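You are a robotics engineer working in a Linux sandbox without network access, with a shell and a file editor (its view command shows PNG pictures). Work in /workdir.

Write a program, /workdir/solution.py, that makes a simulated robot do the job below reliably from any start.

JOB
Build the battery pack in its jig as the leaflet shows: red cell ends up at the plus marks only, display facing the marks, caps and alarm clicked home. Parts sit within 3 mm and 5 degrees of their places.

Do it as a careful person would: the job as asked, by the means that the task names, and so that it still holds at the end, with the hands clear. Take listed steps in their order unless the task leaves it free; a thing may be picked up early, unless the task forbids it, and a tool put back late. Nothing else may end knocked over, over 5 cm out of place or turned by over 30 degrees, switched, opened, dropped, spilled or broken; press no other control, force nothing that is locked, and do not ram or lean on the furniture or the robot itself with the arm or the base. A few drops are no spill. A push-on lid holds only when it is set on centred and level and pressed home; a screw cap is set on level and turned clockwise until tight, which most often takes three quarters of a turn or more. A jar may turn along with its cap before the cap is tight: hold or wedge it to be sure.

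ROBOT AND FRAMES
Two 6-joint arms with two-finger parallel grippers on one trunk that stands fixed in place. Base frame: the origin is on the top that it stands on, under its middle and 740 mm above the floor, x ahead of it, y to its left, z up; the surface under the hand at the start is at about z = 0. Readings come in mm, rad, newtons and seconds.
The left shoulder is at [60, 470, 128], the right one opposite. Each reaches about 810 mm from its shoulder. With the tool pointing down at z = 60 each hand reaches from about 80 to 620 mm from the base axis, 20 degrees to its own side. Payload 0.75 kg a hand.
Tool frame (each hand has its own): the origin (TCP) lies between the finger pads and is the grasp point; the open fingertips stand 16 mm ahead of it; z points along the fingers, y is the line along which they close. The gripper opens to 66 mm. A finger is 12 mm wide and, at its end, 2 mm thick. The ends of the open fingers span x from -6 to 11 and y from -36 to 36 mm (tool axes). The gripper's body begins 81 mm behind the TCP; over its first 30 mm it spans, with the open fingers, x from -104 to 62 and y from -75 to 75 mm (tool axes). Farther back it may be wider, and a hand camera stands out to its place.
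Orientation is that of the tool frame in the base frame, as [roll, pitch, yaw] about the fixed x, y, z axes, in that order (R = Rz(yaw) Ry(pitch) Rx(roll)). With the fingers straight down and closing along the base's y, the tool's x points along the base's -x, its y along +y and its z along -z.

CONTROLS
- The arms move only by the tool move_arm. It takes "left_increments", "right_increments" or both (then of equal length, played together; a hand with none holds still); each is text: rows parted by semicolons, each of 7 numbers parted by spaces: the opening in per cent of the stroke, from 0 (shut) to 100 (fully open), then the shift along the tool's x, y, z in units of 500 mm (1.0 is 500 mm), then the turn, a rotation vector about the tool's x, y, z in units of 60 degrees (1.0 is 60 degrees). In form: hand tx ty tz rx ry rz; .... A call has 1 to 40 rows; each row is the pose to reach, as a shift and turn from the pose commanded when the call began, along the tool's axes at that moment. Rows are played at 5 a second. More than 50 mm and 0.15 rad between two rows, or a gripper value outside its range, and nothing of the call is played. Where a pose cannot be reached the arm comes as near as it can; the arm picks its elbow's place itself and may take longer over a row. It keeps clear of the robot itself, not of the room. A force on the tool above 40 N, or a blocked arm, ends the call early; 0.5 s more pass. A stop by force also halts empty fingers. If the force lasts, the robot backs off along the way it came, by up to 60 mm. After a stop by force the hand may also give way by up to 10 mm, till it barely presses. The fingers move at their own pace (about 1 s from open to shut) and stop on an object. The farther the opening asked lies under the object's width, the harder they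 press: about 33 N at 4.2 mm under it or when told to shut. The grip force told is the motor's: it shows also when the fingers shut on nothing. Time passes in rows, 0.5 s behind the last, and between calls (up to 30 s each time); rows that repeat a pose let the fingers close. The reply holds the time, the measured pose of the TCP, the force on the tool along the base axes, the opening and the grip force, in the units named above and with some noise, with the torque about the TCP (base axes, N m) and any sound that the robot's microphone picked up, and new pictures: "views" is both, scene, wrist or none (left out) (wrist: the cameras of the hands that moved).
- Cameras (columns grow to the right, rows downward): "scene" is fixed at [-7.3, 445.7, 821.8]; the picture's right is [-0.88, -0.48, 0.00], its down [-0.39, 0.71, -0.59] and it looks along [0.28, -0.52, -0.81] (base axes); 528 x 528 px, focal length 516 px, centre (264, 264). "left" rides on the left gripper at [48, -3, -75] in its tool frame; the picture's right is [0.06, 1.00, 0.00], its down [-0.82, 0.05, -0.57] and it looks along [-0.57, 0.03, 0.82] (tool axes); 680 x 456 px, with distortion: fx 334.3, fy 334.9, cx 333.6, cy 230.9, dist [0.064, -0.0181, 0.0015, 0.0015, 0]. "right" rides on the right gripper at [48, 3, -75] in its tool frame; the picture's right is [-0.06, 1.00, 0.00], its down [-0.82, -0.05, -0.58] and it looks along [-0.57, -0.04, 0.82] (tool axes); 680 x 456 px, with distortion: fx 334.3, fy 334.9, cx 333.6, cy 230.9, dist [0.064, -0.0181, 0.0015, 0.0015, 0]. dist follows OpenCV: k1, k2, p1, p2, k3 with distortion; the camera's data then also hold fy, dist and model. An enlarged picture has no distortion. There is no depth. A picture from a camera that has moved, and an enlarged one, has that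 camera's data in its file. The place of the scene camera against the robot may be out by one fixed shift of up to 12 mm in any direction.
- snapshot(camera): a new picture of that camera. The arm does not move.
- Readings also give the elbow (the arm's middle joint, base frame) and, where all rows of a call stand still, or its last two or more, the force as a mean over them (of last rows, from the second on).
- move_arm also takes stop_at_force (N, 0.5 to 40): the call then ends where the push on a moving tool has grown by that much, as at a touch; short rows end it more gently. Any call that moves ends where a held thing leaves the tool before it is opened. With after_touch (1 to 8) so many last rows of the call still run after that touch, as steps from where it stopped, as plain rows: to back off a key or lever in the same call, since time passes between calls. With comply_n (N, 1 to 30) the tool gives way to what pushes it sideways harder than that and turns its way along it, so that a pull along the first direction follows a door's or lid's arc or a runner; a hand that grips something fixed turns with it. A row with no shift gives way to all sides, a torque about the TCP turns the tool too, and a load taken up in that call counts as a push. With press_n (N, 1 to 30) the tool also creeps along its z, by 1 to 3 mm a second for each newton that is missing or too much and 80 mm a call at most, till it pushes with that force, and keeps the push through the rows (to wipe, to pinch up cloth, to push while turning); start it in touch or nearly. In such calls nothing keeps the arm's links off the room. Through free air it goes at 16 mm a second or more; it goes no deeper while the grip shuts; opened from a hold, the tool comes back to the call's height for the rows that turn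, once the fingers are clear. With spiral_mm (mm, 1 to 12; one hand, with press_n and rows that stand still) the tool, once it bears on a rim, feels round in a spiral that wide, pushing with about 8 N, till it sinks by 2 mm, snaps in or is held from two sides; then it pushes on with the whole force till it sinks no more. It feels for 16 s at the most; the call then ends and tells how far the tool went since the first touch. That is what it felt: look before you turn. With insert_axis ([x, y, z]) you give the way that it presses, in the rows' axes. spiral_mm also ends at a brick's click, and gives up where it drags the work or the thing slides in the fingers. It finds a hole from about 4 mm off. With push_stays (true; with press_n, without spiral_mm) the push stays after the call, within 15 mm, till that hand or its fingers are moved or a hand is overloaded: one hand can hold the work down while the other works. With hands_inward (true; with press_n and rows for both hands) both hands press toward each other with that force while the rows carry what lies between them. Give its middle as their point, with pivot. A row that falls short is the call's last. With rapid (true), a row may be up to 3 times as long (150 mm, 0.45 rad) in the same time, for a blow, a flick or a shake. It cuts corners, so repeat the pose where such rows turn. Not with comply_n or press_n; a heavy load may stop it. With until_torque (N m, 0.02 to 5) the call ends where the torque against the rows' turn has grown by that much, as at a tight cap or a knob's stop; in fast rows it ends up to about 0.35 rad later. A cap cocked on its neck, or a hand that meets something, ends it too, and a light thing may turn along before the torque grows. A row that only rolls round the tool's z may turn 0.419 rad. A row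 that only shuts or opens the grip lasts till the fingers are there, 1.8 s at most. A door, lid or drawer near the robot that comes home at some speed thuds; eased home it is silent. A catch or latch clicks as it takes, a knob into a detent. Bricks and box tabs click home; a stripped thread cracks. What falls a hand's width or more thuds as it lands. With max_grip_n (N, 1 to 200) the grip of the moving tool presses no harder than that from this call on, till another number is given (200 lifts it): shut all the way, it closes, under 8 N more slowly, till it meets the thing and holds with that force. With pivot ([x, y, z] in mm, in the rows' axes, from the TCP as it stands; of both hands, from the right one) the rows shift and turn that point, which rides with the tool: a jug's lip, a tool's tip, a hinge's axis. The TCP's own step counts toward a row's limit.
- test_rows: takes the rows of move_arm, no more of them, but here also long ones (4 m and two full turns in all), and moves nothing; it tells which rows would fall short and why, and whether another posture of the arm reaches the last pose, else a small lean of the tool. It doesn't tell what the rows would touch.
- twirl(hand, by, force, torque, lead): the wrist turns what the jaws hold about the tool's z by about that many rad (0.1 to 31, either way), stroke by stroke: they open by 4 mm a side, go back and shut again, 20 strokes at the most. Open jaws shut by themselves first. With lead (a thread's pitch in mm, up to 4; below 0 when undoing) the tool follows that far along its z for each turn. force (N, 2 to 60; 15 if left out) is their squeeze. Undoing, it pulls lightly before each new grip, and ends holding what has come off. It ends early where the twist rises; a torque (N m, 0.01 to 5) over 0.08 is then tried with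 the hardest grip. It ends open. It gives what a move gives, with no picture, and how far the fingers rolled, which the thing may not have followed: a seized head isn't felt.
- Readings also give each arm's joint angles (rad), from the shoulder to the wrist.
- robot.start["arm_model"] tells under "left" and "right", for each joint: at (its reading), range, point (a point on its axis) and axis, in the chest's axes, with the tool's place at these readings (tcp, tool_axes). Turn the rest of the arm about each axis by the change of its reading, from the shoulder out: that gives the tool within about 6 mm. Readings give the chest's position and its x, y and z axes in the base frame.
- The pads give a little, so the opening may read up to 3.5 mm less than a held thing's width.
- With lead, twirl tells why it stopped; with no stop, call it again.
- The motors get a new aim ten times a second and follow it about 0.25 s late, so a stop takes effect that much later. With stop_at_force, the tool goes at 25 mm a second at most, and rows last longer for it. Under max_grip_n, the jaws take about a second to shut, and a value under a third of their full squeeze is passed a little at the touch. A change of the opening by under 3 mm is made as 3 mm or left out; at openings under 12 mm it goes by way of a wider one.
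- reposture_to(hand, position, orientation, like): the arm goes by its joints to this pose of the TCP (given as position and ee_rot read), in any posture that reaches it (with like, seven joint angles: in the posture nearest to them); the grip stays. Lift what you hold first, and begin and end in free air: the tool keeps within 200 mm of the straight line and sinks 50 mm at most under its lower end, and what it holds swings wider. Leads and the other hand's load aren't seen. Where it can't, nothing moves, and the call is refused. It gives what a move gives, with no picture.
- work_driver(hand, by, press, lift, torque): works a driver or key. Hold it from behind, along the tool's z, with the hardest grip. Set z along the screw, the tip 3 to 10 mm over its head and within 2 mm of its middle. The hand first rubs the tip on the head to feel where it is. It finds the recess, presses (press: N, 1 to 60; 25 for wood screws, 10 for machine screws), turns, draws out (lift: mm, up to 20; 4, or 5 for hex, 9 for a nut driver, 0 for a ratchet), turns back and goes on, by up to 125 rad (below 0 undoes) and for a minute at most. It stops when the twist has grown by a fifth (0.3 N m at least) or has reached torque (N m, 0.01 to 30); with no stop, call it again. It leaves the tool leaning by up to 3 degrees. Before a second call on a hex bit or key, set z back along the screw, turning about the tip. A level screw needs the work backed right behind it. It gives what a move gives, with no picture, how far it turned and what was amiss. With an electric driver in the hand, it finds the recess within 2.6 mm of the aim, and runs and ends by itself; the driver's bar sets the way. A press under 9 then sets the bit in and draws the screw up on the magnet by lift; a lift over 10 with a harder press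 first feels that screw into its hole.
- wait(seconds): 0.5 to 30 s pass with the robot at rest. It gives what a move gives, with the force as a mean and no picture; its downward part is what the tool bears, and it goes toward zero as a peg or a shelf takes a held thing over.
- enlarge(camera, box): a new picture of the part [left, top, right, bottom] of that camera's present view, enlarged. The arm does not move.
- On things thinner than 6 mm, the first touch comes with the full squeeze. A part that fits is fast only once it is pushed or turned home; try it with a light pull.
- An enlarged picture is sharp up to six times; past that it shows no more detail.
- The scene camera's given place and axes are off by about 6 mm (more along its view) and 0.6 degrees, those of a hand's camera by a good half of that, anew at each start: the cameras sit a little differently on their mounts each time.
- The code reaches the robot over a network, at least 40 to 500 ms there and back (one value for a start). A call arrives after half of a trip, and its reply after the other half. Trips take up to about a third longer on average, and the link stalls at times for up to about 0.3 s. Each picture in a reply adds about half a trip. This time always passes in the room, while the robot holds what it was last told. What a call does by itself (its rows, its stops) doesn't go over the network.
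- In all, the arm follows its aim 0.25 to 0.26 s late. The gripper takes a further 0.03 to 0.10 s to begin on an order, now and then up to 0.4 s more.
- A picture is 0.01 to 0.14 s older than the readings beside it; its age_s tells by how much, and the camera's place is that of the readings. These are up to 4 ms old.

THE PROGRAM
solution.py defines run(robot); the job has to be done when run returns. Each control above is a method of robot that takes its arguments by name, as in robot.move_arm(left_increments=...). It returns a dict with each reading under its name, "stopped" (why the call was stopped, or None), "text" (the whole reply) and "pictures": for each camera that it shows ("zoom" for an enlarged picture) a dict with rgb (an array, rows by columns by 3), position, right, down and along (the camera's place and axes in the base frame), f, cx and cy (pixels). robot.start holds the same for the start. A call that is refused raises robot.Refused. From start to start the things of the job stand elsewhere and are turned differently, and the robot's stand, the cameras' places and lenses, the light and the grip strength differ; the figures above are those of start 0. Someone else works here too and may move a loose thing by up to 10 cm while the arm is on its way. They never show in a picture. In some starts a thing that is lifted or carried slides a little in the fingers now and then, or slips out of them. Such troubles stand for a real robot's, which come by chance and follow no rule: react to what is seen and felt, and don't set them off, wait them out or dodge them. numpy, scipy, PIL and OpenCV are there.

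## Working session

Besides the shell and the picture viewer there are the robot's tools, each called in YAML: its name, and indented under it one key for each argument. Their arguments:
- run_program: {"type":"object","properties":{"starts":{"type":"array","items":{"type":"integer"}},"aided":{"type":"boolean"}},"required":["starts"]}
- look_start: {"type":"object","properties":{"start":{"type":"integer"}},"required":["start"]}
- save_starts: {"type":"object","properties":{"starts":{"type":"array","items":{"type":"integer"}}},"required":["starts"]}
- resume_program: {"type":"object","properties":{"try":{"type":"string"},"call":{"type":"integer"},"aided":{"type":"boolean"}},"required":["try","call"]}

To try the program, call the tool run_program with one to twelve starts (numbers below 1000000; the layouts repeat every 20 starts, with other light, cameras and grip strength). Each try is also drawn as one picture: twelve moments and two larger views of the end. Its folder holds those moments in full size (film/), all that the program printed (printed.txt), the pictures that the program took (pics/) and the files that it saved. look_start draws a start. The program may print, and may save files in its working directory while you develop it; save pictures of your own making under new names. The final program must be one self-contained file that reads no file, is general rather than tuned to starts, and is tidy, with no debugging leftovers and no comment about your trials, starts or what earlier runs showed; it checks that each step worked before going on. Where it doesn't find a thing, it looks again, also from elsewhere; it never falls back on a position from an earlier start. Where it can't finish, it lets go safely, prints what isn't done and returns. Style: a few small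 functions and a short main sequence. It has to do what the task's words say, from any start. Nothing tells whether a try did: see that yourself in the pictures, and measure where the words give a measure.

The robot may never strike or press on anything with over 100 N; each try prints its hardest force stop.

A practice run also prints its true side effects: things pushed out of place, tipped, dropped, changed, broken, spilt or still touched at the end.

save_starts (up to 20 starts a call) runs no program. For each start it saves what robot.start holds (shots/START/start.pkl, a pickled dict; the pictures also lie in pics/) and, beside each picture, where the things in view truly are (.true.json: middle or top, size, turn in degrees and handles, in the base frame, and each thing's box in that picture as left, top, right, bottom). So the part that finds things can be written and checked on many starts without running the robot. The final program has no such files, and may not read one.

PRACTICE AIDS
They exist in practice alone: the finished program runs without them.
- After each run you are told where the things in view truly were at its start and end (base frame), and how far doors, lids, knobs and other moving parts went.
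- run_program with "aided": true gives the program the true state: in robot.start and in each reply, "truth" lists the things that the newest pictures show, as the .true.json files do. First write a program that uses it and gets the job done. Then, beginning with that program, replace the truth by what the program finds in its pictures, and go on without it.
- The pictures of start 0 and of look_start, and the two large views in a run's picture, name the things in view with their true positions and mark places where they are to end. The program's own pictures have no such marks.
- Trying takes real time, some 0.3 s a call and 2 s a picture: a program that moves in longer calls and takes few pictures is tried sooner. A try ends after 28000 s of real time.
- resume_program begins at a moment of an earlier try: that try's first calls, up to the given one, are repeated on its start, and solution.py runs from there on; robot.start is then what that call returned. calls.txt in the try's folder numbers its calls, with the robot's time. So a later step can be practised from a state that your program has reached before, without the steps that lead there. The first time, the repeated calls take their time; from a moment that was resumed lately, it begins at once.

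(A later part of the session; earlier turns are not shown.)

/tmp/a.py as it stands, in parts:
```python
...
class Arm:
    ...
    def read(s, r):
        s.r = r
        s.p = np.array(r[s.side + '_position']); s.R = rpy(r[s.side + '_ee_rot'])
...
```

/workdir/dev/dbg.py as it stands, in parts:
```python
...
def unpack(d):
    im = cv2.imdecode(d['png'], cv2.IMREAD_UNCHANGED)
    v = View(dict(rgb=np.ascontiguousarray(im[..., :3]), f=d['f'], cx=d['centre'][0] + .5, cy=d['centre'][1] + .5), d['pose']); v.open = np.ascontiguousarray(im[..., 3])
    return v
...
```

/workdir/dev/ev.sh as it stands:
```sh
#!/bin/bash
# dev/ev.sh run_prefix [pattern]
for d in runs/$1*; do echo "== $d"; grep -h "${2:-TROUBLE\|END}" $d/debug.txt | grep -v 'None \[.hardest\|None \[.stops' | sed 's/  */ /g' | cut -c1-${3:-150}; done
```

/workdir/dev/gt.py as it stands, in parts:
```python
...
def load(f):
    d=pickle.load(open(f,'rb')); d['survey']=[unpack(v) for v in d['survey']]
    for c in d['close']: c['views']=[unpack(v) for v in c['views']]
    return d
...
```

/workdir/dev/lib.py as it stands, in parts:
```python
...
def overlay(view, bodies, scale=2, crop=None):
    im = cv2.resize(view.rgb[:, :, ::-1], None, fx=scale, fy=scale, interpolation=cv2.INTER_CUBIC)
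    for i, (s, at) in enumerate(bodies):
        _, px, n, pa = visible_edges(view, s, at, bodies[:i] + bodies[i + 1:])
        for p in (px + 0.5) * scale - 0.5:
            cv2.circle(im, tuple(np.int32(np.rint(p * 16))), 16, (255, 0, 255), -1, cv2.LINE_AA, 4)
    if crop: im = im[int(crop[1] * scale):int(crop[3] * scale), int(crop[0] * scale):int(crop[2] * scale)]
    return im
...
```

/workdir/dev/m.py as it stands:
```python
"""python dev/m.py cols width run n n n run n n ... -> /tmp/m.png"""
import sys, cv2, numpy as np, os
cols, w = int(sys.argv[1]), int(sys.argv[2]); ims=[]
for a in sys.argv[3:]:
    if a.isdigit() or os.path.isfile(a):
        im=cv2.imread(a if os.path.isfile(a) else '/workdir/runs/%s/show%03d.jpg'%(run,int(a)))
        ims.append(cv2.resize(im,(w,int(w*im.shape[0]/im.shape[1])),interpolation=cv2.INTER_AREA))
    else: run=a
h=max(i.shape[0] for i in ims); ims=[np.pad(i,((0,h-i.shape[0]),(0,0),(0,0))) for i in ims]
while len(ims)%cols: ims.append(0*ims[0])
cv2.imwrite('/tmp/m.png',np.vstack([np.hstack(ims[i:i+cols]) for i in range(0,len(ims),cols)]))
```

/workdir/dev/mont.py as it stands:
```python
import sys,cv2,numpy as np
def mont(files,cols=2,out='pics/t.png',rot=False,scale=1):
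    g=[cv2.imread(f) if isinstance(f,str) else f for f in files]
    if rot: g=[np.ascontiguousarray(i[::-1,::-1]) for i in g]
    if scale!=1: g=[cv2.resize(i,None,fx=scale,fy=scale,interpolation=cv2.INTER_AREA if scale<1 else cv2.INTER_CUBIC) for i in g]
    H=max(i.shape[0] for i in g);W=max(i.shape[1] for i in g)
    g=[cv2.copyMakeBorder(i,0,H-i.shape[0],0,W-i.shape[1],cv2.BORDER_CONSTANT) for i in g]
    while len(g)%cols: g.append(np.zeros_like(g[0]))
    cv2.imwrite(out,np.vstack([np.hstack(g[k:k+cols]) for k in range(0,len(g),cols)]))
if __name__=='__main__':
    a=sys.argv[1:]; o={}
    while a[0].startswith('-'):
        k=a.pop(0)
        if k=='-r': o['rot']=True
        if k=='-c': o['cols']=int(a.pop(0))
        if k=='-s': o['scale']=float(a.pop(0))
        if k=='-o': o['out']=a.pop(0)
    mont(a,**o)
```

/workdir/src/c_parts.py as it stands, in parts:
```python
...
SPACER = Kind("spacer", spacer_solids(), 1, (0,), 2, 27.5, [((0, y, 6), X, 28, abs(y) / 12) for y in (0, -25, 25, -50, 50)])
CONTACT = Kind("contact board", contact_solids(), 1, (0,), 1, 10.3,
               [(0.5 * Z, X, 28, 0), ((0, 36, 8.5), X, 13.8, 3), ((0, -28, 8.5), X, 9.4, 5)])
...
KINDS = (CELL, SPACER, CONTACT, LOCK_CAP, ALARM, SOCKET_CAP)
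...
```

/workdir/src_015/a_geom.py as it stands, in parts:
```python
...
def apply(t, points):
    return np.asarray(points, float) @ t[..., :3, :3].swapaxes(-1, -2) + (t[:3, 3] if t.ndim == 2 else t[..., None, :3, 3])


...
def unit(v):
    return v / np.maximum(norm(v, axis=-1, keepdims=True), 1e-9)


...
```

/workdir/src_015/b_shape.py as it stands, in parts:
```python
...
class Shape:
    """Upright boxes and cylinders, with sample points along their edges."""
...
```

```bash
cd /workdir && dev/ev.sh 017 'MOVE\|TROUBLE\|END\|pressed\|heard' 130 | grep -v 'MOVE cell.*True'
```

```text
== runs/017_start122
MOVE spacer [ 377.95 -128.74 27.92] right cost 1.3 True t 766.0 tilts 11 10 width 28 cpu 99
MOVE spacer [ 378.34 -127.92 25.5 ] right cost 2.7 True t 795.1 tilts 10 10 width 28 cpu 100
MOVE contact board [192.6 -62.97 12.48] right cost 10.9 True t 899.2 tilts 24 20 width 13.8 cpu 102
MOVE lock cap [ 197.25 -203.21 7.75] right cost 8.5 True t 1049.8 tilts 38 50 width 16.0 cpu 116
 TEXT 1144.5 None ['heard: snap']
MOVE lock cap [ 295.7 -164.14 15.43] right cost 2.9 True t 1185.2 tilts 10 10 width 16.0 cpu 126
TROUBLE the lock cap is not where it was
MOVE lock cap [ 246.8 -148.2 15.16] right cost 2.0 True t 1366.0 tilts 10 10 width 16.0 cpu 152
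 TEXT 1434.0 None ['heard: snap']
MOVE alarm [ 328.36 -181.81 15.01] right cost 16.5 True t 1473.6 tilts 48 40 width 38.0 cpu 165
 TEXT 1571.8 None ['heard: snap']
MOVE socket cap [ 118.12 -199.88 5.88] right cost 20.4 False t 1607.7 tilts 1 0 width 21.0 cpu 176
MOVE socket cap [ 129.89 -178.96 6.07] right cost 10.9 True t 1734.4 tilts 38 50 width 21.0 cpu 183
 TEXT 1825.0 None ['heard: snap']
END real 1248 cpu 184
== runs/017_start124
MOVE cell [303.4 288.29 11.5 ] left cost 24.6 False t 748.7 tilts 25 20 width 21 cpu 114
MOVE cell [126.78 183.84 10.86] left cost 13.9 False t 882.3 tilts 40 50 width 21 cpu 127
MOVE spacer [ 137.53 -143.37 9.63] right cost 0.9 True t 1108.8 tilts 2 0 width 28 cpu 134
MOVE contact board [394.1 -61.11 24.82] left cost 12.7 True t 1218.5 tilts 24 20 width 28.0 cpu 136
TROUBLE the contact board is not where it was
MOVE contact board [369.03 -1.08 21.62] left cost 8.0 True t 1409.0 tilts 2 0 width 13.8 cpu 161
MOVE lock cap [ 253.52 -149.37 16.46] right cost 4.3 True t 1555.2 tilts 20 20 width 16.0 cpu 176
 TEXT 1651.1 None ['heard: snap']
MOVE lock cap [245.45 -80.63 16.64] right cost 4.6 True t 1692.3 tilts 30 30 width 16.0 cpu 187
 TEXT 1778.7 None ['heard: snap']
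MOVE alarm [ 286.82 -213.22 24.78] right cost 0.0 True t 1817.1 tilts 1 0 width 12.8 cpu 197
 TEXT 1904.4 None ['heard: snap']
 pressed, left -0.6 True
MOVE socket cap [ 136.54 -297.71 7.16] right cost 27.6 False t 1956.7 tilts 22 20 width 21.0 cpu 211
MOVE socket cap [ 121.8 -184.75 7.11] right cost 11.0 True t 2104.4 tilts 42 50 width 21.0 cpu 218
 TEXT 2195.2 None ['heard: snap']
END real 1463 cpu 220
== runs/017_start126
MOVE cell [308. 279.41 11.67] left cost 27.8 False t 831.8 tilts 24 20 width 21 cpu 113
MOVE cell [112.92 182.12 10.65] left cost 19.0 False t 986.0 tilts 40 50 width 21 cpu 126
MOVE spacer [192.3 29.43 15.49] left cost 3.8 True t 1249.1 tilts 14 10 width 28 cpu 134
MOVE contact board [ 430.92 -145.81 26.25] right cost 3.8 True t 1382.5 tilts 1 0 width 28.0 cpu 135
MOVE lock cap [ 92.41 -152.05 6.44] right cost 3.1 True t 1548.5 tilts 20 20 width 16.0 cpu 148
 TEXT 1653.4 None ['heard: snap']
MOVE lock cap [ 152.67 -137.52 5.61] right cost 1.3 True t 1693.4 tilts 0 0 width 16.0 cpu 154
 TEXT 1781.2 None ['heard: snap']
MOVE alarm [ 285.15 -153.34 14. ] right cost 143.0 True t 1820.7 tilts 59 30 width 38.0 cpu 169
TROUBLE the fingers cannot get at the alarm
MOVE alarm [ 284.5 -155.33 14.31] right cost 92.5 True t 2069.3 tilts 70 20 width 38.0 cpu 203
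TROUBLE the fingers cannot get at the alarm
MOVE alarm [ 285.58 -153.73 13.57] right cost 143.4 True t 2316.0 tilts 69 20 width 38.0 cpu 237
TROUBLE the fingers cannot get at the alarm
MOVE alarm [ 284.45 -154.86 14.18] right cost 137.9 True t 2565.3 tilts 70 20 width 38.0 cpu 272
TROUBLE the fingers cannot get at the alarm
MOVE alarm [ 284.38 -155.05 14.25] right cost 92.8 True t 2820.1 tilts 70 20 width 38.0 cpu 305
TROUBLE the fingers cannot get at the alarm
MOVE alarm [ 285. -153.62 13.85] right cost 140.6 True t 3060.3 tilts 59 30 width 38.0 cpu 338
TROUBLE the fingers cannot get at the alarm
END real 1779 cpu 339
== runs/017_start129
MOVE spacer [ 132.48 -142.76 10.25] right cost 1.0 True t 794.2 tilts 4 0 width 28 cpu 101
MOVE contact board [386.6 -22.54 22.41] right cost 8.1 True t 890.0 tilts 7 10 width 28.0 cpu 103
MOVE lock cap [ 252.25 -180.47 15.51] right cost 3.1 True t 1012.1 tilts 20 20 width 16.0 cpu 117
 TEXT 1092.3 None ['heard: snap']
MOVE lock cap [ 257.1 -226.84 15.59] right cost 1.1 True t 1131.1 tilts 0 0 width 16.0 cpu 127
 TEXT 1193.6 None ['heard: snap']
MOVE alarm [ 315.9 -245.58 15.17] right cost 31.7 False t 1231.8 tilts 1 0 width 38.0 cpu 142
MOVE alarm [ 121.63 -182.69 6.63] right cost 21.3 False t 1356.4 tilts 40 50 width 38.0 cpu 157
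TROUBLE the alarm is not where it was
TROUBLE the alarm cannot be made out
MOVE alarm [107.4 -87.75 6.69] right cost 31.2 False t 1714.2 tilts 9 10 width 38.0 cpu 216
MOVE alarm [ 122.31 -184.3 5.88] right cost 20.7 False t 1845.6 tilts 50 40 width 38.0 cpu 231
MOVE alarm [ 124.08 -184.39 14. ] right cost 0.0 True t 1966.9 tilts 0 0 width 12.8 cpu 241
 TEXT 2046.9 None ['heard: snap']
 pressed, left -0.1 True
MOVE socket cap [ 33.33 -263.61 7.08] right cost 24.1 False t 2087.6 tilts 1 0 width 21.0 cpu 251
MOVE socket cap [ 124.99 -183.01 5.85] right cost 11.4 True t 2202.9 tilts 43 50 width 21.0 cpu 258
 TEXT 2285.5 None ['heard: snap']
END real 1510 cpu 260
== runs/017_start133
MOVE spacer [ 382.37 -183.16 26.23] right cost 1.3 True t 766.3 tilts 7 0 width 28 cpu 100
MOVE contact board [ 429.25 -126.82 26.45] right cost 3.4 True t 869.2 tilts 1 0 width 28.0 cpu 102
TROUBLE the contact board does not go in
END real 843 cpu 107
== runs/017_start134
MOVE spacer [181.49 -32.82 16.09] right cost 2.5 True t 854.0 tilts 14 10 width 28 cpu 97
MOVE spacer [182.21 -30.56 13.4 ] right cost 1.9 True t 890.4 tilts 9 0 width 28 cpu 97
MOVE contact board [ 417.73 -141.55 26.91] right cost 3.6 True t 1006.7 tilts 1 0 width 28.0 cpu 99
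MOVE lock cap [ 98.06 -67.64 6.93] right cost 4.7 True t 1132.5 tilts 30 30 width 16.0 cpu 106
 TEXT 1219.8 None ['heard: snap']
MOVE lock cap [ 11.07 -105.01 8.35] right cost 5.3 True t 1263.5 tilts 10 10 width 16.0 cpu 112
 TEXT 1344.9 None ['heard: snap']
MOVE alarm [ 281.44 -217.86 25.19] right cost 0.0 True t 1387.7 tilts 1 0 width 12.8 cpu 122
 TEXT 1475.3 None ['heard: snap']
 pressed, left -0.0 True
MOVE socket cap [ 187.81 -258.02 12.14] right cost 28.6 False t 1525.2 tilts 26 10 width 16.8 cpu 137
MOVE socket cap [ 115.42 -184.73 7.75] right cost 9.8 True t 1664.5 tilts 41 50 width 21.0 cpu 143
 TEXT 1755.2 None ['heard: snap']
END real 1184 cpu 145
== runs/017_start136
MOVE cell [299.88 332.36 10.85] left cost 23.6 False t 687.5 tilts 22 20 width 21 cpu 114
MOVE spacer [365.11 -27.7 25.68] right cost 5.1 True t 912.8 tilts 10 10 width 28 cpu 126
MOVE contact board [419.67 -92.42 25.91] right cost 7.9 True t 1013.4 tilts 3 0 width 9.4 cpu 128
MOVE lock cap [179.04 -73.5 6.13] left cost 4.4 True t 1141.6 tilts 10 10 width 16.0 cpu 140
 TEXT 1213.8 None ['heard: snap']
MOVE lock cap [234.05 -56.58 15.6 ] right cost 4.3 True t 1248.5 tilts 20 20 width 16.0 cpu 147
 TEXT 1319.4 None ['heard: snap']
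MOVE alarm [ 303.93 -152.29 14.65] right cost 38.5 False t 1355.5 tilts 50 40 width 38.0 cpu 161
MOVE alarm [ 372.47 -196.06 23.13] right cost 0.2 True t 1482.2 tilts 1 0 width 12.8 cpu 172
 TEXT 1567.0 None ['heard: snap']
 pressed, left -0.9 True
MOVE socket cap [ 245.55 -233.78 15.25] right cost 23.6 False t 1596.4 tilts 1 0 width 21.0 cpu 182
MOVE socket cap [ 134.07 -184.95 7.4 ] right cost 8.8 True t 1728.9 tilts 42 50 width 21.0 cpu 189
 TEXT 1814.7 None ['heard: snap']
END real 1260 cpu 191
== runs/017_start138
MOVE spacer [ 363.01 -151.28 26.73] right cost 1.3 True t 878.5 tilts 11 10 width 28 cpu 100
MOVE contact board [ 421.79 -151.64 26.25] right cost 4.2 True t 993.2 tilts 2 0 width 28.0 cpu 102
MOVE lock cap [ 185.72 -257.94 7.96] right cost 9.9 True t 1300.3 tilts 38 50 width 16.0 cpu 119
 TEXT 1404.7 None ['heard: snap']
MOVE lock cap [ 162.07 -160.37 6.34] right cost 1.1 True t 1451.1 tilts 0 0 width 16.0 cpu 130
 TEXT 1535.1 None ['heard: snap']
MOVE alarm [ 308.35 -167.48 14.73] right cost 34.1 True t 1575.5 tilts 50 40 width 38.0 cpu 144
 TEXT 1692.6 None ['heard: snap']
 pressed, left -0.7 True
MOVE socket cap [ 139.69 -245.17 6.61] right cost 15.1 True t 1726.0 tilts 44 50 width 21.0 cpu 152
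 TEXT 1824.4 None ['heard: snap']
 pressed, left -0.3 True
END real 1273 cpu 154
```

```bash
cd /workdir && awk '/MOVE contact/{f=1} f' runs/017_start133/debug.txt | head -150 | cut -c1-140
```

```text
MOVE contact board [ 429.25 -126.82   26.45] right cost 3.4 True t 869.2 tilts 1 0 width 28.0 cpu 102
    step [ 0.02  0.77 -8.14] [ 0.06 -0.05  0.04] [-2.9 -5.5 -5.1] 
    step [ 0.86  0.4  -4.46] [-0.06 -0.16 -0.03] [-2.6 -3.5 -5.8] 
    step [ 0.33 -0.01 -3.48] [-0.35 -0.1  -0.  ] [ 0.3 -1.8 -6.7] 
  sight right share 0.72 [-0.67  0.88  1.04 -0.   -0.15 -0.06] [0.49 0.27 0.24 0.05 0.12 0.07]
    step [ 1.13  1.25 33.49] [ 0.22 -0.06  0.01] [8.1 7.8 2.6] 
    step [-0.61  0.01 27.16] [0.04 0.05 0.07] [9.6 9.5 1.7] 
    step [-0.56 -0.27 25.05] [ 0.1  -0.07  0.04] [9.3 8.1 2.7] 
    step [ 0.25  0.77 22.97] [ 0.5  -0.31  0.06] [6.6 5.4 3.2] 
    step [ 0.    0.61 19.06] [ 0.6  -0.43  0.01] [3.7 3.7 3.2] 
    step [ 0.61  1.   16.26] [ 0.89 -0.67  0.08] [1.  1.5 5.3] 
    step [-0.84 -0.04 10.14] [ 0.7  -0.5   0.03] [-1.4 -0.1  3.8] 
    step [-0.96 -0.5   5.52] [ 0.41 -0.16  0.02] [-2.1 -3.1  3.1] 
    step [0.18 0.92 2.32] [ 0.46 -0.28 -0.  ] [0.7 1.4 4. ] 
  refit share 0.80 [-1.03 -0.13  0.41 -1.3   0.22 -0.38] wide 1
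  [show 24]
    step [-0.74  1.67 37.94] [ 0.06  0.07 -0.06] [-10.3  -9.8  -0.8] 
    step [ 0.18  2.57 37.74] [ 0.06 -0.04 -0.06] [2.  0.9 4.1] 
    step [-0.2   1.99 35.03] [ 0.11 -0.05 -0.09] [2.9 3.3 3.9] 
    step [ 0.04  0.01 31.3 ] [ 0.11 -0.06 -0.13] [1.9 3.2 5. ] 
    step [-0.   -0.06 27.28] [ 0.21 -0.18 -0.17] [0.9 1.  5.1] 
    step [ 0.62  0.16 21.36] [ 0.2  -0.19 -0.1 ] [0.4 1.7 4.1] 
    step [ 0.01 -0.57 13.83] [ 0.08 -0.1   0.13] [0.7 1.5 4.6] 
    step [0.21 0.03 8.42] [ 0.07 -0.11  0.21] [1.7 1.2 4.5] 
    step [0.42 0.04 6.31] [ 0.07 -0.12  0.19] [0.5 2.1 4.4] 
    step [ 0.13 -0.17  4.  ] [ 0.06 -0.12  0.17] [2.2 2.2 5.4] 
    step [0.34 0.07 2.41] [ 0.17 -0.12  0.16] [1.3 1.8 4.4] 
    step [ 0.23 -0.07  1.19] [ 0.05 -0.12  0.15] [2.  1.3 4.4] 
    step [ 0.14 -0.37 -0.22] [ 0.05 -0.13  0.14] [2.3 1.3 5.3] 
  gripped 26.9 of 28.0 [-0.47  0.   -0.7  -0.02  0.11  0.25]
    step [ -0.19  -0.36 -43.  ] [-0.23  0.18 -0.09] [-2.8 -2.8 -5.2] 
    step [ -0.36  -0.22 -40.9 ] [-0.45  0.3  -0.06] [-3.2 -1.8 -6.7] 
    step [ -0.7   -0.33 -40.29] [-0.5   0.42 -0.05] [ 1.2  0.5 -7.5] 
    step [ -0.42  -0.03 -35.47] [-0.49  0.43 -0.13] [ 1.   1.1 -8.1] 
    step [  0.66   0.71 -29.86] [-0.31  0.21 -0.09] [ 3.6  4.3 -6.6] 
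    step [ -0.52  -0.12 -23.85] [-0.3   0.1  -0.05] [ 3.2  3.6 -7.2] 
    step [ -0.67  -0.34 -16.22] [-0.34  0.23 -0.1 ] [ 1.   1.  -8.5] 
    step [  0.74   0.88 -11.4 ] [-0.27  0.18  0.  ] [ 1.2  2.1 -7.4] 
    step [ 0.13 -0.06 -7.2 ] [-0.37  0.23  0.21] [ 0.6  1.6 -7.1] 
    step [ 0.02  0.03 -3.59] [-0.36  0.23  0.24] [ 1.2  0.9 -7.2] 
  sight right share 0.66 [-2.6   0.22 -0.39 -0.11  0.21  0.11] [0.48 0.64 0.44 0.09 0.1  0.06]
  refit share 0.78 [-0.25  1.3  -0.13 -0.12  0.01  0.22] wide 1
  [show 25]
    step [ 2.28 -1.36 51.45] [-0.58 -0.05 -0.23] [ -7.4 -15.4  -6. ] 
    step [ 2.28 -0.85 50.56] [-0.59 -0.05 -0.24] [-0.1 -1.1  1.6] 
    step [ 1.28  0.21 47.57] [-0.36 -0.16 -0.17] [1.  3.3 4.6] 
    step [ 0.65  0.58 42.27] [-0.31 -0.16 -0.28] [2.8 2.6 4.2] 
    step [ 0.55  0.44 36.57] [-0.3  -0.17 -0.11] [2.2 5.5 4.4] 
    step [-0.25  0.95 29.77] [-0.07 -0.24  0.03] [0.9 2.4 4.6] 
    step [-0.45  0.28 23.44] [-0.19 -0.3   0.04] [1.4 4.3 3.6] 
    step [-0.78 -0.38 20.15] [-0.19 -0.19 -0.  ] [2.2 3.9 3.7] 
    step [-0.85 -0.04 18.13] [-0.08 -0.31  0.09] [1.1 2.5 4.5] 
    step [-0.75  0.16 17.94] [-0.08 -0.31  0.09] [1.2 2.4 4.1] 
    step [ 0.54 -0.17 16.04] [-0.02 -0.2  -0.05] [0.  1.6 4.4] 
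    step [ 0.62  0.07 15.06] [ 0.05 -0.1   0.06] [-0.1  2.6  4.3] 
    step [ 0.52  0.07 14.46] [ 0.04 -0.1   0.05] [1.9 2.4 4.7] 
    step [ 0.52  0.08 14.16] [ 0.04 -0.1   0.05] [1.4 3.6 7.1] 
    step [ 0.65  0.21 14.05] [ 0.21 -0.21  0.03] [ 4.3  9.2 11.8] B
    step [ 0.73  0.36 14.08] [ 0.33 -0.1   0.03] [ 0.   0.4 10.8] B
    step [ 0.73  0.37 14.08] [ 0.39 -0.1   0.02] [ -3.8 -10.4   8.1] B
    step [ 0.73  0.37 14.08] [ 0.39 -0.1   0.02] [ 0.7  3.3 15.9] B
  left 11.1 False
  [show 26]
    step [ -0.24  -1.55 -16.21] [-0.4   0.12  0.05] [-3.7 -6.3 -4.8] 
    step [  0.64   0.16 -10.71] [-0.16 -0.1   0.09] [-5.2 -8.  -5.2] 
    step [-0.01 -0.15 -8.  ] [-0.4   0.02  0.02] [-3.7 -6.8 -6.2] 
    step [ 0.36 -0.4  -5.09] [-0.5   0.13  0.06] [-2.6 -6.6 -5.6] 
    step [ 0.37 -0.37 -2.09] [-0.62  0.14  0.1 ] [-1.6 -4.8 -5. ] 
  sight right share 0.62 [-0.14  0.18  1.44 -0.18 -0.25 -0.04] [0.42 0.47 0.45 0.07 0.09 0.06]
  refit share 0.80 [ 0.22  0.24  0.05 -0.05  0.43 -0.01] wide 1
  [show 27]
    step [ 1.68 -2.54 42.01] [-0.63 -0.04  0.29] [ -7.7 -14.9  -4.2] 
    step [ 1.44 -2.33 40.13] [-0.69  0.08  0.28] [-4.  -8.1  0.7] 
    step [-0.   -0.06 37.16] [-0.75  0.08  0.32] [-3.6 -7.5  0.6] 
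    step [ 0.22  2.48 32.5 ] [-0.01 -0.04  0.29] [2.5 6.1 3.9] 
    step [-0.21  1.21 24.89] [-0.24  0.07  0.34] [3.7 7.6 4.2] 
    step [-0.42  0.88 20.69] [-0.13  0.06  0.24] [2.9 7.3 2.9] 
    step [-0.33 -0.44 17.36] [-0.36  0.12  0.21] [3.7 8.8 2.5] 
    step [-0.44 -0.29 16.28] [-0.24  0.17  0.25] [4.1 8.3 3.2] 
    step [-0.12 -0.09 15.66] [-0.25  0.06  0.19] [ 0.  -0.2  1. ] 
    step [-0.21 -0.05 14.76] [-0.14  0.06  0.17] [3.4 7.1 3. ] 
    step [ 0.7  -0.39 14.06] [-0.02  0.05  0.1 ] [4.  6.6 3.9] 
    step [ 0.7  -0.39 13.86] [-0.02  0.05  0.1 ] [-0.1  1.5  3. ] 
    step [ 0.7  -0.39 13.76] [-0.02  0.05  0.1 ] [1.2 1.6 3. ] 
    step [ 1.03  0.34 13.15] [ 0.09 -0.06  0.09] [2.8 6.4 6.8] 
    step [ 1.03  0.34 13.15] [ 0.09 -0.06  0.09] [5.3 9.2 8.7] B
    step [ 1.07  0.38 13.04] [ 0.26 -0.18  0.02] [ 6.  11.8 11.4] B
    step [ 0.94  0.4  13.07] [ 0.32 -0.06  0.07] [ 6.3 10.5 12.7] B
    step [ 0.85  0.45 13.08] [ 0.49 -0.07  0.06] [ 2.3  2.2 11.4] B
    step [ 0.74  0.43 13.08] [ 0.43 -0.06 -0.05] [-1.6 -6.9  9. ] B
    step [ 0.62  0.44 13.1 ] [ 0.43  0.05 -0.05] [-2.2 -8.1 12.2] B
    step [ 0.72  0.45 13.  ] [ 0.43  0.05 -0.05] [ 3.9  6.7 21.1] B
  left 10.0 False
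  [show 28]
    step [ -0.25  -1.08 -17.31] [-0.45  0.12  0.06] [-2.2 -6.3 -5.3] 
    step [  0.04  -0.61 -14.  ] [-0.45  0.13 -0.02] [-3.2 -7.7 -5.8] 
    step [ -0.26  -0.37 -10.89] [-0.51  0.13  0.02] [-3.4 -6.1 -5.9] 
    step [ 0.23  0.15 -7.37] [-0.39  0.19  0.1 ] [ 2.4  3.9 -2.3] 
    step [-0.28 -0.35 -6.08] [-0.62  0.19  0.07] [-1.4 -2.7 -5.1] 
    step [-0.08  0.15 -1.76] [-0.5   0.25  0.11] [-1.9 -2.6 -6.2] 
  sight right share 0.64 [-1.61  0.16  0.61 -0.23  0.    0.06] [0.44 0.46 0.42 0.07 0.09 0.06]
  refit share 0.79 [-0.18  0.15 -0.12 -0.16  0.31 -0.07] wide 1
  [show 29]
    step [-0.95 -1.08 42.74] [-0.63  0.28 -0.04] [ -7.1 -14.8  -4.4] 
    step [-0.97 -0.9  40.84] [-0.8   0.34 -0.05] [ -4.8 -11.1  -2. ] 
    step [ 1.24  1.83 39.23] [-0.   -0.07 -0.1 ] [ 0.2 -0.9  2.6] 
    step [ 0.78 -0.27 30.81] [-0.41  0.1  -0.17] [3.4 7.8 3.9] 
    step [ 0.78 -0.52 26.3 ] [-0.4   0.09 -0.1 ] [2.9 6.3 3.8] 
    step [ 1.33  0.69 24.3 ] [-0.01 -0.09 -0.14] [1.6 3.3 3.9] 
    step [ 0.5  -0.71 18.68] [-0.24  0.02 -0.07] [2.6 5.8 3.2] 
    step [ 0.59 -0.5  17.48] [-0.24  0.02 -0.2 ] [2.8 6.  3.3] 
    step [-0.31 -0.18 16.8 ] [-0.13  0.02 -0.21] [1.5 2.5 3.1] 
    step [-0.32  0.02 16.6 ] [-0.13  0.02 -0.21] [-0.8 -3.1  2.1] 
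    step [ 0.02  0.77 15.5 ] [ 0.04 -0.1  -0.12] [1.2 2.5 4.7] 
    step [-0.2  -0.12 13.8 ] [-0.02  0.01 -0.13] [4.2 7.1 6.4] 
    step [-0.18 -0.13 13.78] [-0.02 -0.1  -0.14] [3.  6.3 7.1] 
    step [-0.08 -0.03 13.78] [-0.02 -0.1  -0.13] [-0.7 -1.4  5.8] 
    step [ 0.03 -0.01 13.78] [ 0.04 -0.1  -0.14] [0.2 0.7 7.7] B
    step [ 0.26  0.94 13.49] [ 0.26 -0.21 -0.21] [ 3.7  7.8 13.6] B
    step [ 0.26  0.97 13.5 ] [ 0.38 -0.22 -0.22] [ 4.5  9.  15.9] B
  left 10.5 False
  [show 30]
    step [ -0.55  -1.9  -18.06] [-0.57  0.12  0.05] [-2.6 -6.3 -4.7] 
    step [ -0.46  -1.34 -14.24] [-0.57  0.13  0.09] [-2.9 -6.6 -5.7] 
    step [ 0.08 -0.38 -9.04] [-0.5   0.02  0.14] [-3.5 -6.8 -4.9] 
    step [ 0.25 -0.   -5.11] [-0.5   0.14  0.13] [ 2.   3.3 -1.3] 
    step [ 0.25  0.63 -5.1 ] [-0.39  0.14  0.12] [ 1.   4.4 -4. ] 
    step [-0.63 -0.81 -3.4 ] [-0.78  0.37  0.16] [ 0.5 -1.4 -7.3] 
  sight right share 0.62 [-1.04  0.33  0.84 -0.15 -0.09 -0.01] [0.4  0.47 0.44 0.07 0.08 0.06]
  refit share 0.78 [ 0.06 -0.19 -0.02  0.08 -0.03  0.04] wide 1
  [show 31]
    step [ 0.02 -2.66 40.07] [-0.77  0.2  -0.03] [ -6.8 -15.6  -3.5] 
    step [ 0.08 -2.17 37.18] [-0.95  0.32 -0.1 ] [ -5.1 -10.7  -0.6] 
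    step [ 1.67  1.24 34.6 ] [-0.2  -0.03 -0.1 ] [0.7 3.1 4.7] 
    step [ 0.84  0.48 28.99] [-0.26  0.02 -0.1 ] [2.1 5.  3.8] 
    step [ 0.54  0.03 22.88] [-0.27  0.01 -0.16] [2.7 4.5 4.9] 
    step [ 0.44 -0.03 20.98] [-0.22  0.01 -0.18] [2.  2.6 3.7] 
    step [-0.06  1.09 19.99] [-0.1  -0.04 -0.14] [1.4 1.4 4.8] 
    step [-0.44  0.   16.16] [-0.17 -0.11 -0.18] [1.7 4.6 4.3] 
    step [-0.68 -0.1  15.47] [-0.23  0.01 -0.24] [1.7 4.4 3.5] 
    step [-0.68 -0.29 14.67] [-0.23  0.01 -0.25] [-1.  -2.2  3.2] 
    step [-0.44  0.13 14.46] [-0.11 -0.11 -0.2 ] [-0.1  1.5  3.1] 
    step [-0.44  0.14 13.56] [-0.11 -0.11 -0.21] [ 0.3 -0.2  4.2] 
    step [-0.34  0.14 13.46] [-0.11 -0.11 -0.21] [0.1 0.5 6.9] 
    step [-0.14  0.28 13.46] [ 0.   -0.11 -0.27] [1.3 2.2 9.5] B
    step [ 0.4   1.35 13.48] [ 0.3  -0.18 -0.06] [-2.6 -5.4  8.8] B
    step [ 0.28  1.46 13.49] [ 0.3  -0.12 -0.06] [-1.3 -3.1 10.2] B
    step [ 0.18  1.46 13.39] [ 0.3  -0.12 -0.06] [ 3.8  9.9 16.7] B
  left 10.4 False
  [show 32]
```

```bash
cd /workdir && python dev/m.py 3 600 017_start133 24 25 26 27 28 30 32 34 36; grep -n 'left \|refit\|show' runs/017_start133/debug.txt | tail -32 | grep -v sight
```

```text
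581:  [show 21]
605:  refit share 0.76 [ 1.52  1.69 -0.08 -1.57 -0.03 -0.12] wide 1
606:  [show 22]
636:  left 1.1 False
645:  refit share 0.74 [-0.58 -0.69  1.47 -0.37  0.47 -0.01] wide 1
646:  [show 23]
662:  refit share 0.80 [-1.03 -0.13  0.41 -1.3   0.22 -0.38] wide 1
663:  [show 24]
689:  refit share 0.78 [-0.25  1.3  -0.13 -0.12  0.01  0.22] wide 1
690:  [show 25]
709:  left 11.1 False
710:  [show 26]
717:  refit share 0.80 [ 0.22  0.24  0.05 -0.05  0.43 -0.01] wide 1
718:  [show 27]
740:  left 10.0 False
741:  [show 28]
749:  refit share 0.79 [-0.18  0.15 -0.12 -0.16  0.31 -0.07] wide 1
750:  [show 29]
768:  left 10.5 False
769:  [show 30]
777:  refit share 0.78 [ 0.06 -0.19 -0.02  0.08 -0.03  0.04] wide 1
778:  [show 31]
796:  left 10.4 False
797:  [show 32]
804:  refit share 0.79 [-0.12  0.01 -0.2   0.02  0.22  0.05] wide 1
805:  [show 33]
823:  left 11.1 False
824:  [show 34]
831:  refit share 0.79 [ 0.32  0.11  0.27  0.01  0.3  -0.09] wide 1
832:  [show 35]
850:  left 8.7 False
851:  [show 36]
```

View /tmp/m.png

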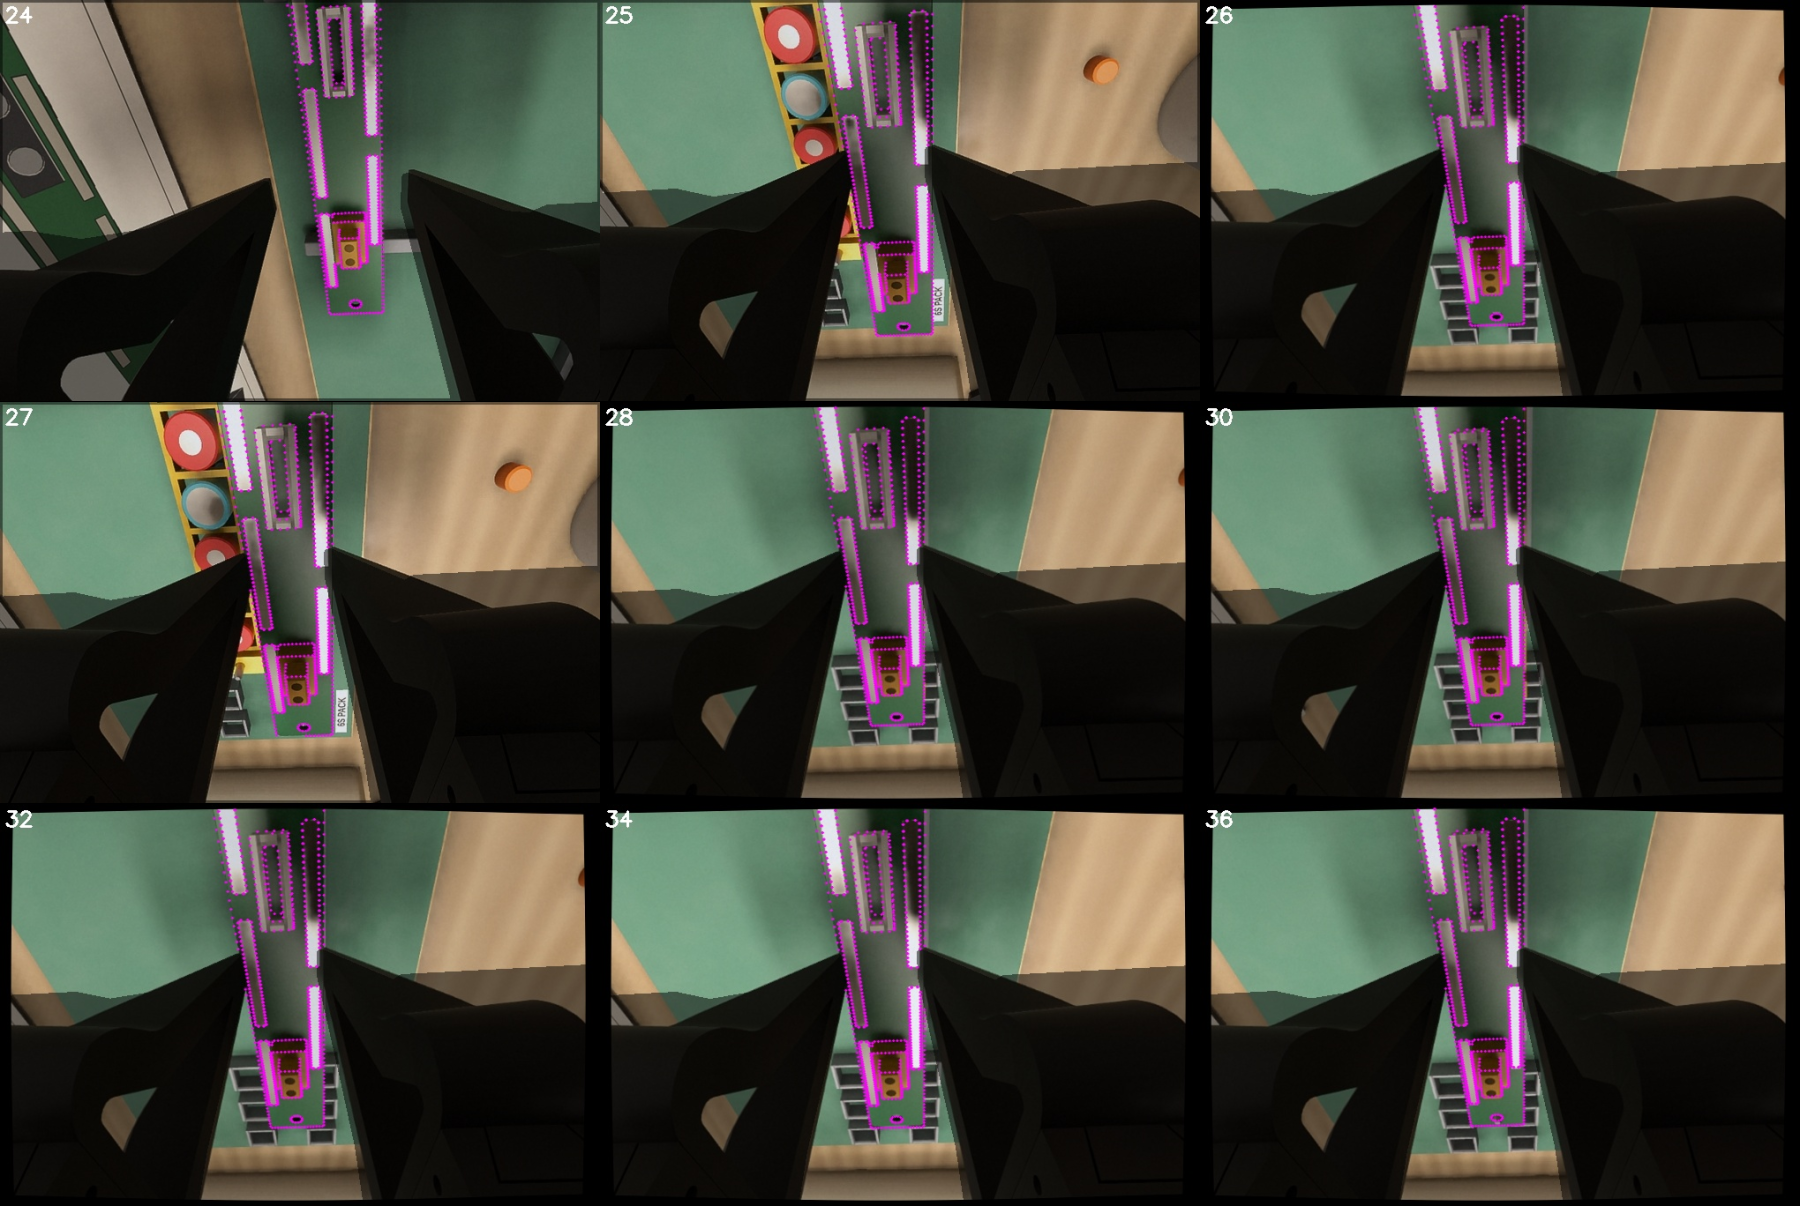

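```bash
cd /workdir && for d in runs/016* runs/017*; do echo "$d: $(awk '/MOVE/{k=$2; w=$0; sub(/.*width/,"",w); sub(/cpu.*/,"",w); printf "| %s%s ", substr(k,1,4), (k=="contact"?w:"")} /^  left/{printf "%s ", $2}' $d/debug.txt)"; done; python - <<'E'
import pickle,numpy as np
for run,ns in (('017_start133',range(25,37)),):
  for n in ns:
    d=pickle.load(open('/workdir/runs/%s/show%03d.pkl'%(run,n),'rb'))
    T={t['name']:t for t in d['truth']}
    print(n,{k:v for k,v in T.get('contact board',{}).items() if k not in('box','name')}, T.get('cell case',{}).get('centre'), np.round(d['bodies'][0][1][:3,3],1))
E
```

```text
runs/016_start101: | cell -0.4 | cell -0.5 | cell -0.6 | cell -0.5 | cell 0.2 | cell 0.0 | spac 0.5 | cont 28.0  -0.0 | lock 0.5 | lock -0.1 | alar | alar -0.1 | sock | sock -0.3 
runs/016_start104: | cell -0.2 | cell -1.4 | cell -0.6 | cell 0.3 | cell -0.1 | cell | cell | cell | cell | cell | cell 
runs/016_start107: | cell 0.7 | cell -1.3 | cell 0.1 | cell -0.2 | cell -0.4 | cell -0.6 | spac 1.2 | cont 28.0  11.3 -0.0 | lock 0.4 | lock 0.8 | alar 1.0 | sock 1.4 
runs/016_start108: | cell 0.5 | cell -0.9 | cell -0.7 | cell -0.0 | cell 0.7 | cell -0.0 | spac 0.8 | cont 28.0  | cont 28.0  -0.6 | lock -0.6 | lock -0.4 | alar | alar -0.0 | sock 0.8 
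runs/016_start109: | cell -0.1 | cell 0.5 | cell -0.5 | cell -0.3 | cell 0.3 | cell -0.4 | spac 0.8 | cont 28.0  -0.5 | lock 0.5 | lock -0.3 | alar | alar 
runs/016_start110: | cell -0.1 | cell -0.4 | cell -0.6 | cell -0.3 | cell 0.5 | cell -0.4 | spac 1.2 | cont 9.4  0.3 | lock 0.5 | lock | lock 0.1 | alar | alar 0.5 | sock 0.4 
runs/016_start112: | cell 0.5 | cell -0.5 | cell -0.2 | cell -1.1 | cell -0.3 | cell -0.2 | spac 0.7 | cont 13.8  -0.7 | lock -0.7 | lock -0.5 | alar 0.5 | sock | sock | sock 1.1 
runs/016_start113: | cell 0.2 | cell 0.4 | cell -0.0 | cell 0.3 | cell 0.0 | cell -0.4 | spac 1.4 | cont 9.4  | cont 9.4  0.2 | lock 0.1 0.7 0.8 0.3 | lock -1.1 
runs/017_start122: | cell 0.1 | cell -0.7 | cell -0.7 | cell -0.2 | cell 0.3 | cell -0.9 | spac | spac -0.7 | cont 13.8  -0.7 | lock -1.8 | lock | lock -0.7 | alar -2.1 | sock | sock -0.9 
runs/017_start124: | cell -0.3 | cell -0.6 | cell -1.1 | cell -0.5 | cell 0.1 | cell | cell | cell -0.5 | spac 1.1 | cont 28.0  | cont 13.8  0.0 | lock 0.4 | lock 0.4 | alar 0.4 | sock | sock -1.4 
runs/017_start126: | cell -0.3 | cell -0.5 | cell -0.3 | cell -0.2 | cell 0.0 | cell | cell | cell -0.5 | spac 0.9 | cont 28.0  -2.5 | lock -0.2 | lock -0.2 | alar | alar | alar | alar | alar | alar 
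runs/017_start129: | cell -0.2 | cell 0.7 | cell -0.6 | cell -1.1 | cell 0.2 | cell -0.4 | spac 1.5 | cont 28.0  0.3 | lock -0.2 | lock -0.3 | alar | alar | alar | alar | alar 0.8 | sock | sock -0.1 
runs/017_start133: | cell -0.2 | cell -0.0 | cell -0.4 | cell -0.3 | cell 0.4 | cell 25.5 0.4 | spac 1.1 | cont 28.0  11.1 10.0 10.5 10.4 11.1 8.7 
runs/017_start134: | cell -0.0 | cell -0.8 | cell 0.8 | cell -1.4 | cell -0.4 | cell -0.8 | spac | spac 0.8 | cont 28.0  -0.5 | lock 0.3 | lock 0.2 | alar 1.3 | sock | sock 0.9 
runs/017_start136: | cell -0.1 | cell -0.4 | cell -0.4 | cell -0.3 | cell -0.2 | cell | cell -1.3 | spac 0.8 | cont 9.4  0.1 | lock -0.1 | lock -0.9 | alar | alar 0.2 | sock | sock 0.2 
runs/017_start138: | cell -0.4 | cell -1.4 | cell -1.0 | cell -0.9 | cell 0.5 | cell -0.4 | spac 0.8 | cont 28.0  10.8 10.8 10.8 10.7 11.0 -0.1 | lock 0.4 | lock 0.4 | alar 0.4 | sock 0.0 
25 {'centre': [241.0, -24.0, 145.0], 'size': [181.0, 28.0, 18.0], 'yaw': -90.0, 'tilt': 1, 'foot_top_z': [135.0, 155.0]} [282.0, -25.0, 52.0] [245.  -17.4 136.6]
26 {'centre': [283.0, -22.0, 103.0], 'size': [181.0, 28.0, 18.0], 'yaw': -90.0, 'tilt': 0, 'foot_top_z': [94.0, 112.0]} [282.0, -25.0, 51.0] [287.3 -14.6  94.8]
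27 {'centre': [244.0, -25.0, 136.0], 'size': [181.0, 28.0, 18.0], 'yaw': -90.0, 'tilt': 1, 'foot_top_z': [124.0, 147.0]} [282.0, -25.0, 52.0] [246.9 -17.4 126.5]
28 {'centre': [284.0, -22.0, 103.0], 'size': [181.0, 28.0, 18.0], 'yaw': -90.0, 'tilt': 0, 'foot_top_z': [94.0, 112.0]} [282.0, -25.0, 51.0] [287.3 -14.5  93.7]
29 {'centre': [245.0, -24.0, 136.0], 'size': [181.0, 28.0, 18.0], 'yaw': -90.0, 'tilt': 1, 'foot_top_z': [125.0, 147.0]} [282.0, -25.0, 52.0] [247.7 -17.4 127.5]
30 {'centre': [285.0, -22.0, 103.0], 'size': [181.0, 28.0, 18.0], 'yaw': -90.0, 'tilt': 0, 'foot_top_z': [94.0, 112.0]} [282.0, -25.0, 51.0] [288.4 -13.9  94.2]
31 {'centre': [242.0, -25.0, 135.0], 'size': [181.0, 28.0, 18.0], 'yaw': -90.0, 'tilt': 1, 'foot_top_z': [124.0, 146.0]} [282.0, -25.0, 52.0] [245.1 -17.9 126.2]
32 {'centre': [282.0, -21.0, 103.0], 'size': [181.0, 28.0, 18.0], 'yaw': -90.0, 'tilt': 0, 'foot_top_z': [94.0, 112.0]} [282.0, -25.0, 51.0] [285.3 -13.5  94.1]
33 {'centre': [242.0, -23.0, 136.0], 'size': [181.0, 28.0, 18.0], 'yaw': -90.0, 'tilt': 1, 'foot_top_z': [126.0, 146.0]} [282.0, -25.0, 52.0] [245.4 -16.3 127.9]
34 {'centre': [284.0, -20.0, 103.0], 'size': [181.0, 28.0, 18.0], 'yaw': -90.0, 'tilt': 0, 'foot_top_z': [94.0, 112.0]} [282.0, -25.0, 51.0] [287.2 -12.3  94.8]
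35 {'centre': [244.0, -24.0, 135.0], 'size': [181.0, 28.0, 18.0], 'yaw': -90.0, 'tilt': 1, 'foot_top_z': [125.0, 146.0]} [282.0, -25.0, 52.0] [246.9 -17.4 126.5]
36 {'centre': [283.0, -24.0, 97.0], 'size': [181.0, 28.0, 18.0], 'yaw': -90.0, 'tilt': 0, 'foot_top_z': [88.0, 106.0]} [283.0, -25.0, 52.0] [286.  -17.   88.1]
```

```bash
cd /workdir && cat > dev/bias.py <<'E'
"""Error of the held part's estimated place at each hover, relative to the case, in tool-like (camera) terms."""
exec(open('/workdir/dev/lib.py').read())
NAMES={'cell':'battery cell','spacer':'cell spacer','contact board':'contact board','lock cap':'lock cap','alarm':'voltage alarm','socket cap':'socket cap'}
KS={len(k.shape.solids):k for k in KINDS}
def kind_of(solids):
    for k in KINDS:
        if len(k.shape.solids)==len(solids) and np.allclose(k.shape.solids[0][:2],solids[0][:2]): return k
rows=[]
for f in sorted(glob.glob('/workdir/runs/01[6789]*/show*.pkl')):
    d=pickle.load(open(f,'rb'))
    if not d.get('sigma') or d['sigma'][1]!=0.4 or not d['truth']: continue
    k=kind_of(d['bodies'][0][0]); at=d['bodies'][0][1]; board=d['others'][-1][1]
    case=[t for t in d['truth'] if t['name']=='cell case']
    if not case: continue
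    m=apply(at,k.shape.bounds.mean(0)); rel=m-board[:3,3]
    if norm(rel[:2])>110: continue
    c=[np.array(t['centre'])-np.array(case[0]['centre'])*(1,1,0) for t in d['truth'] if t['name']==NAMES[k.name]]
    if not c: continue
    e=min((rel-x for x in c),key=norm)
    tool=d['centre']; fx=unit(tool[:3,0]*(1,1,0)); fy=np.cross(-Z,fx)
    rows.append((k.name,f.split('/')[-2][4:],f[-7:-4],e,np.array([e@fx,e@fy,e[2]])))
for k in KINDS:
    R=[r for r in rows if r[0]==k.name]; E=np.array([r[4] for r in R])
    print(k.name,len(R),'mean',E.mean(0),'sd',E.std(0))
    if k in (SPACER,CONTACT):
        for r in R: print('   ',*r[1:])
E
python dev/bias.py
```

```text
cell 96 mean [ 0.26 -0.16  0.23] sd [0.47 0.9  0.5 ]
spacer 15 mean [ 0.26 -0.18  0.78] sd [1.23 1.   0.47]
    start101 026 [-0.34 -2.    2.13] [-2.01 -0.32  2.13]
    start107 026 [-1.16  0.48  1.22] [ 0.5  -1.16  1.22]
    start108 026 [ 0.54 -1.06  0.62] [-1.06  0.53  0.62]
    start109 026 [1.55 0.94 0.75] [-0.95 -1.55  0.75]
    start110 026 [0.45 1.24 1.17] [1.25 0.44 1.17]
    start112 026 [-0.66 -1.82  0.35] [1.82 0.65 0.35]
    start113 026 [ 0.47 -0.79  0.91] [ 0.8  -0.47  0.91]
    start122 021 [ 2.01 -0.64  0.14] [ 0.64 -2.01  0.14]
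    start124 024 [0.49 0.4  0.98] [-0.4  -0.49  0.98]
    start126 024 [ 1.42 -0.23  0.5 ] [-0.22  1.42  0.5 ]
    start129 020 [-0.03 -0.83  0.81] [0.83 0.03 0.81]
    start133 022 [-1.26 -2.13  0.67] [2.11 1.29 0.67]
    start134 021 [0.54 1.56 0.27] [-1.57 -0.53  0.27]
    start136 022 [-0.81 -0.22  0.69] [0.22 0.81 0.69]
    start138 020 [ 1.28 -1.94  0.47] [ 1.93 -1.29  0.47]
contact board 26 mean [ 1.33  0.04 -0.19] sd [1.24 1.38 0.67]
    start101 030 [-1.41 -0.97  0.14] [0.98 1.41 0.14]
    start107 030 [ 1.39 -2.1  -0.11] [ 2.12 -1.37 -0.11]
    start107 033 [ 2.35 -1.85  0.04] [ 1.89 -2.31  0.04]
    start108 031 [ 1.88 -1.55 -0.1 ] [ 1.57 -1.87 -0.1 ]
    start109 030 [-0.3   0.07  0.5 ] [-0.07  0.3   0.5 ]
    start110 030 [-1.76 -0.22 -0.5 ] [ 0.23  1.75 -0.5 ]
    start112 030 [-0.58 -0.63  0.38] [0.63 0.58 0.38]
    start113 031 [ 0.54 -0.91 -0.59] [ 0.91 -0.53 -0.59]
    start122 024 [ 0.9  -0.21 -0.24] [-0.21  0.9  -0.24]
    start124 028 [-0.43  1.15 -0.16] [ 1.16 -0.42 -0.16]
    start126 027 [-0.5   0.57 -3.03] [-0.57  0.5  -3.03]
    start129 023 [ 0.94 -0.01  0.29] [-0.01  0.94  0.29]
    start133 025 [-0.6  -3.27  0.01] [3.26 0.67 0.01]
    start133 027 [-1.71 -2.15 -1.06] [ 2.11  1.76 -1.06]
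    start133 029 [-1.86 -3.2  -0.11] [ 3.15  1.94 -0.11]
    start133 031 [-1.49 -2.72 -0.33] [ 2.7   1.54 -0.33]
    start133 033 [-1.23 -3.16  0.29] [3.13 1.31 0.29]
    start133 035 [-1.7  -3.3  -0.05] [ 3.26  1.78 -0.05]
    start134 024 [-0.32  1.41 -0.39] [-1.41  0.31 -0.39]
    start136 025 [-0.79  0.2  -0.1 ] [-0.2   0.79 -0.1 ]
    start138 023 [ 0.48 -2.05 -0.09] [ 2.05 -0.49 -0.09]
    start138 025 [ 1.39 -1.28 -0.15] [ 1.28 -1.39 -0.15]
    start138 027 [ 0.82 -1.86  0.73] [ 1.86 -0.82  0.73]
    start138 029 [ 2.09 -1.37 -0.01] [ 1.37 -2.09 -0.01]
    start138 031 [ 1.95 -1.72 -0.18] [ 1.73 -1.95 -0.18]
    start138 033 [ 2.24 -1.61 -0.  ] [ 1.62 -2.24 -0.  ]
lock cap 31 mean [ 0.1  -0.26  0.19] sd [0.86 1.03 0.7 ]
alarm 11 mean [-0.3   0.57  0.41] sd [0.89 0.7  0.5 ]
socket cap 11 mean [ 0.4  -0.03  0.48] sd [1.02 1.34 0.95]
```

```bash
cd /workdir && cat > /tmp/o.py <<'E'
exec(open('/workdir/dev/lib.py').read())
ims=[]
for run,n in (('017_start133',29),('017_start138',29)):
    d=pickle.load(open('/workdir/runs/%s/show%03d.pkl'%(run,n),'rb'))
    v=unpack(d['view']); B=[(Shape(s,3),at) for s,at in d['bodies']+d['others']]
    ims.append(overlay(v,B,2.5,(100,0,600,456)))
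cv2.imwrite('/tmp/m.png',np.hstack(ims)[:, :]*1)
E
python /tmp/o.py
```

```text
(no output)
```

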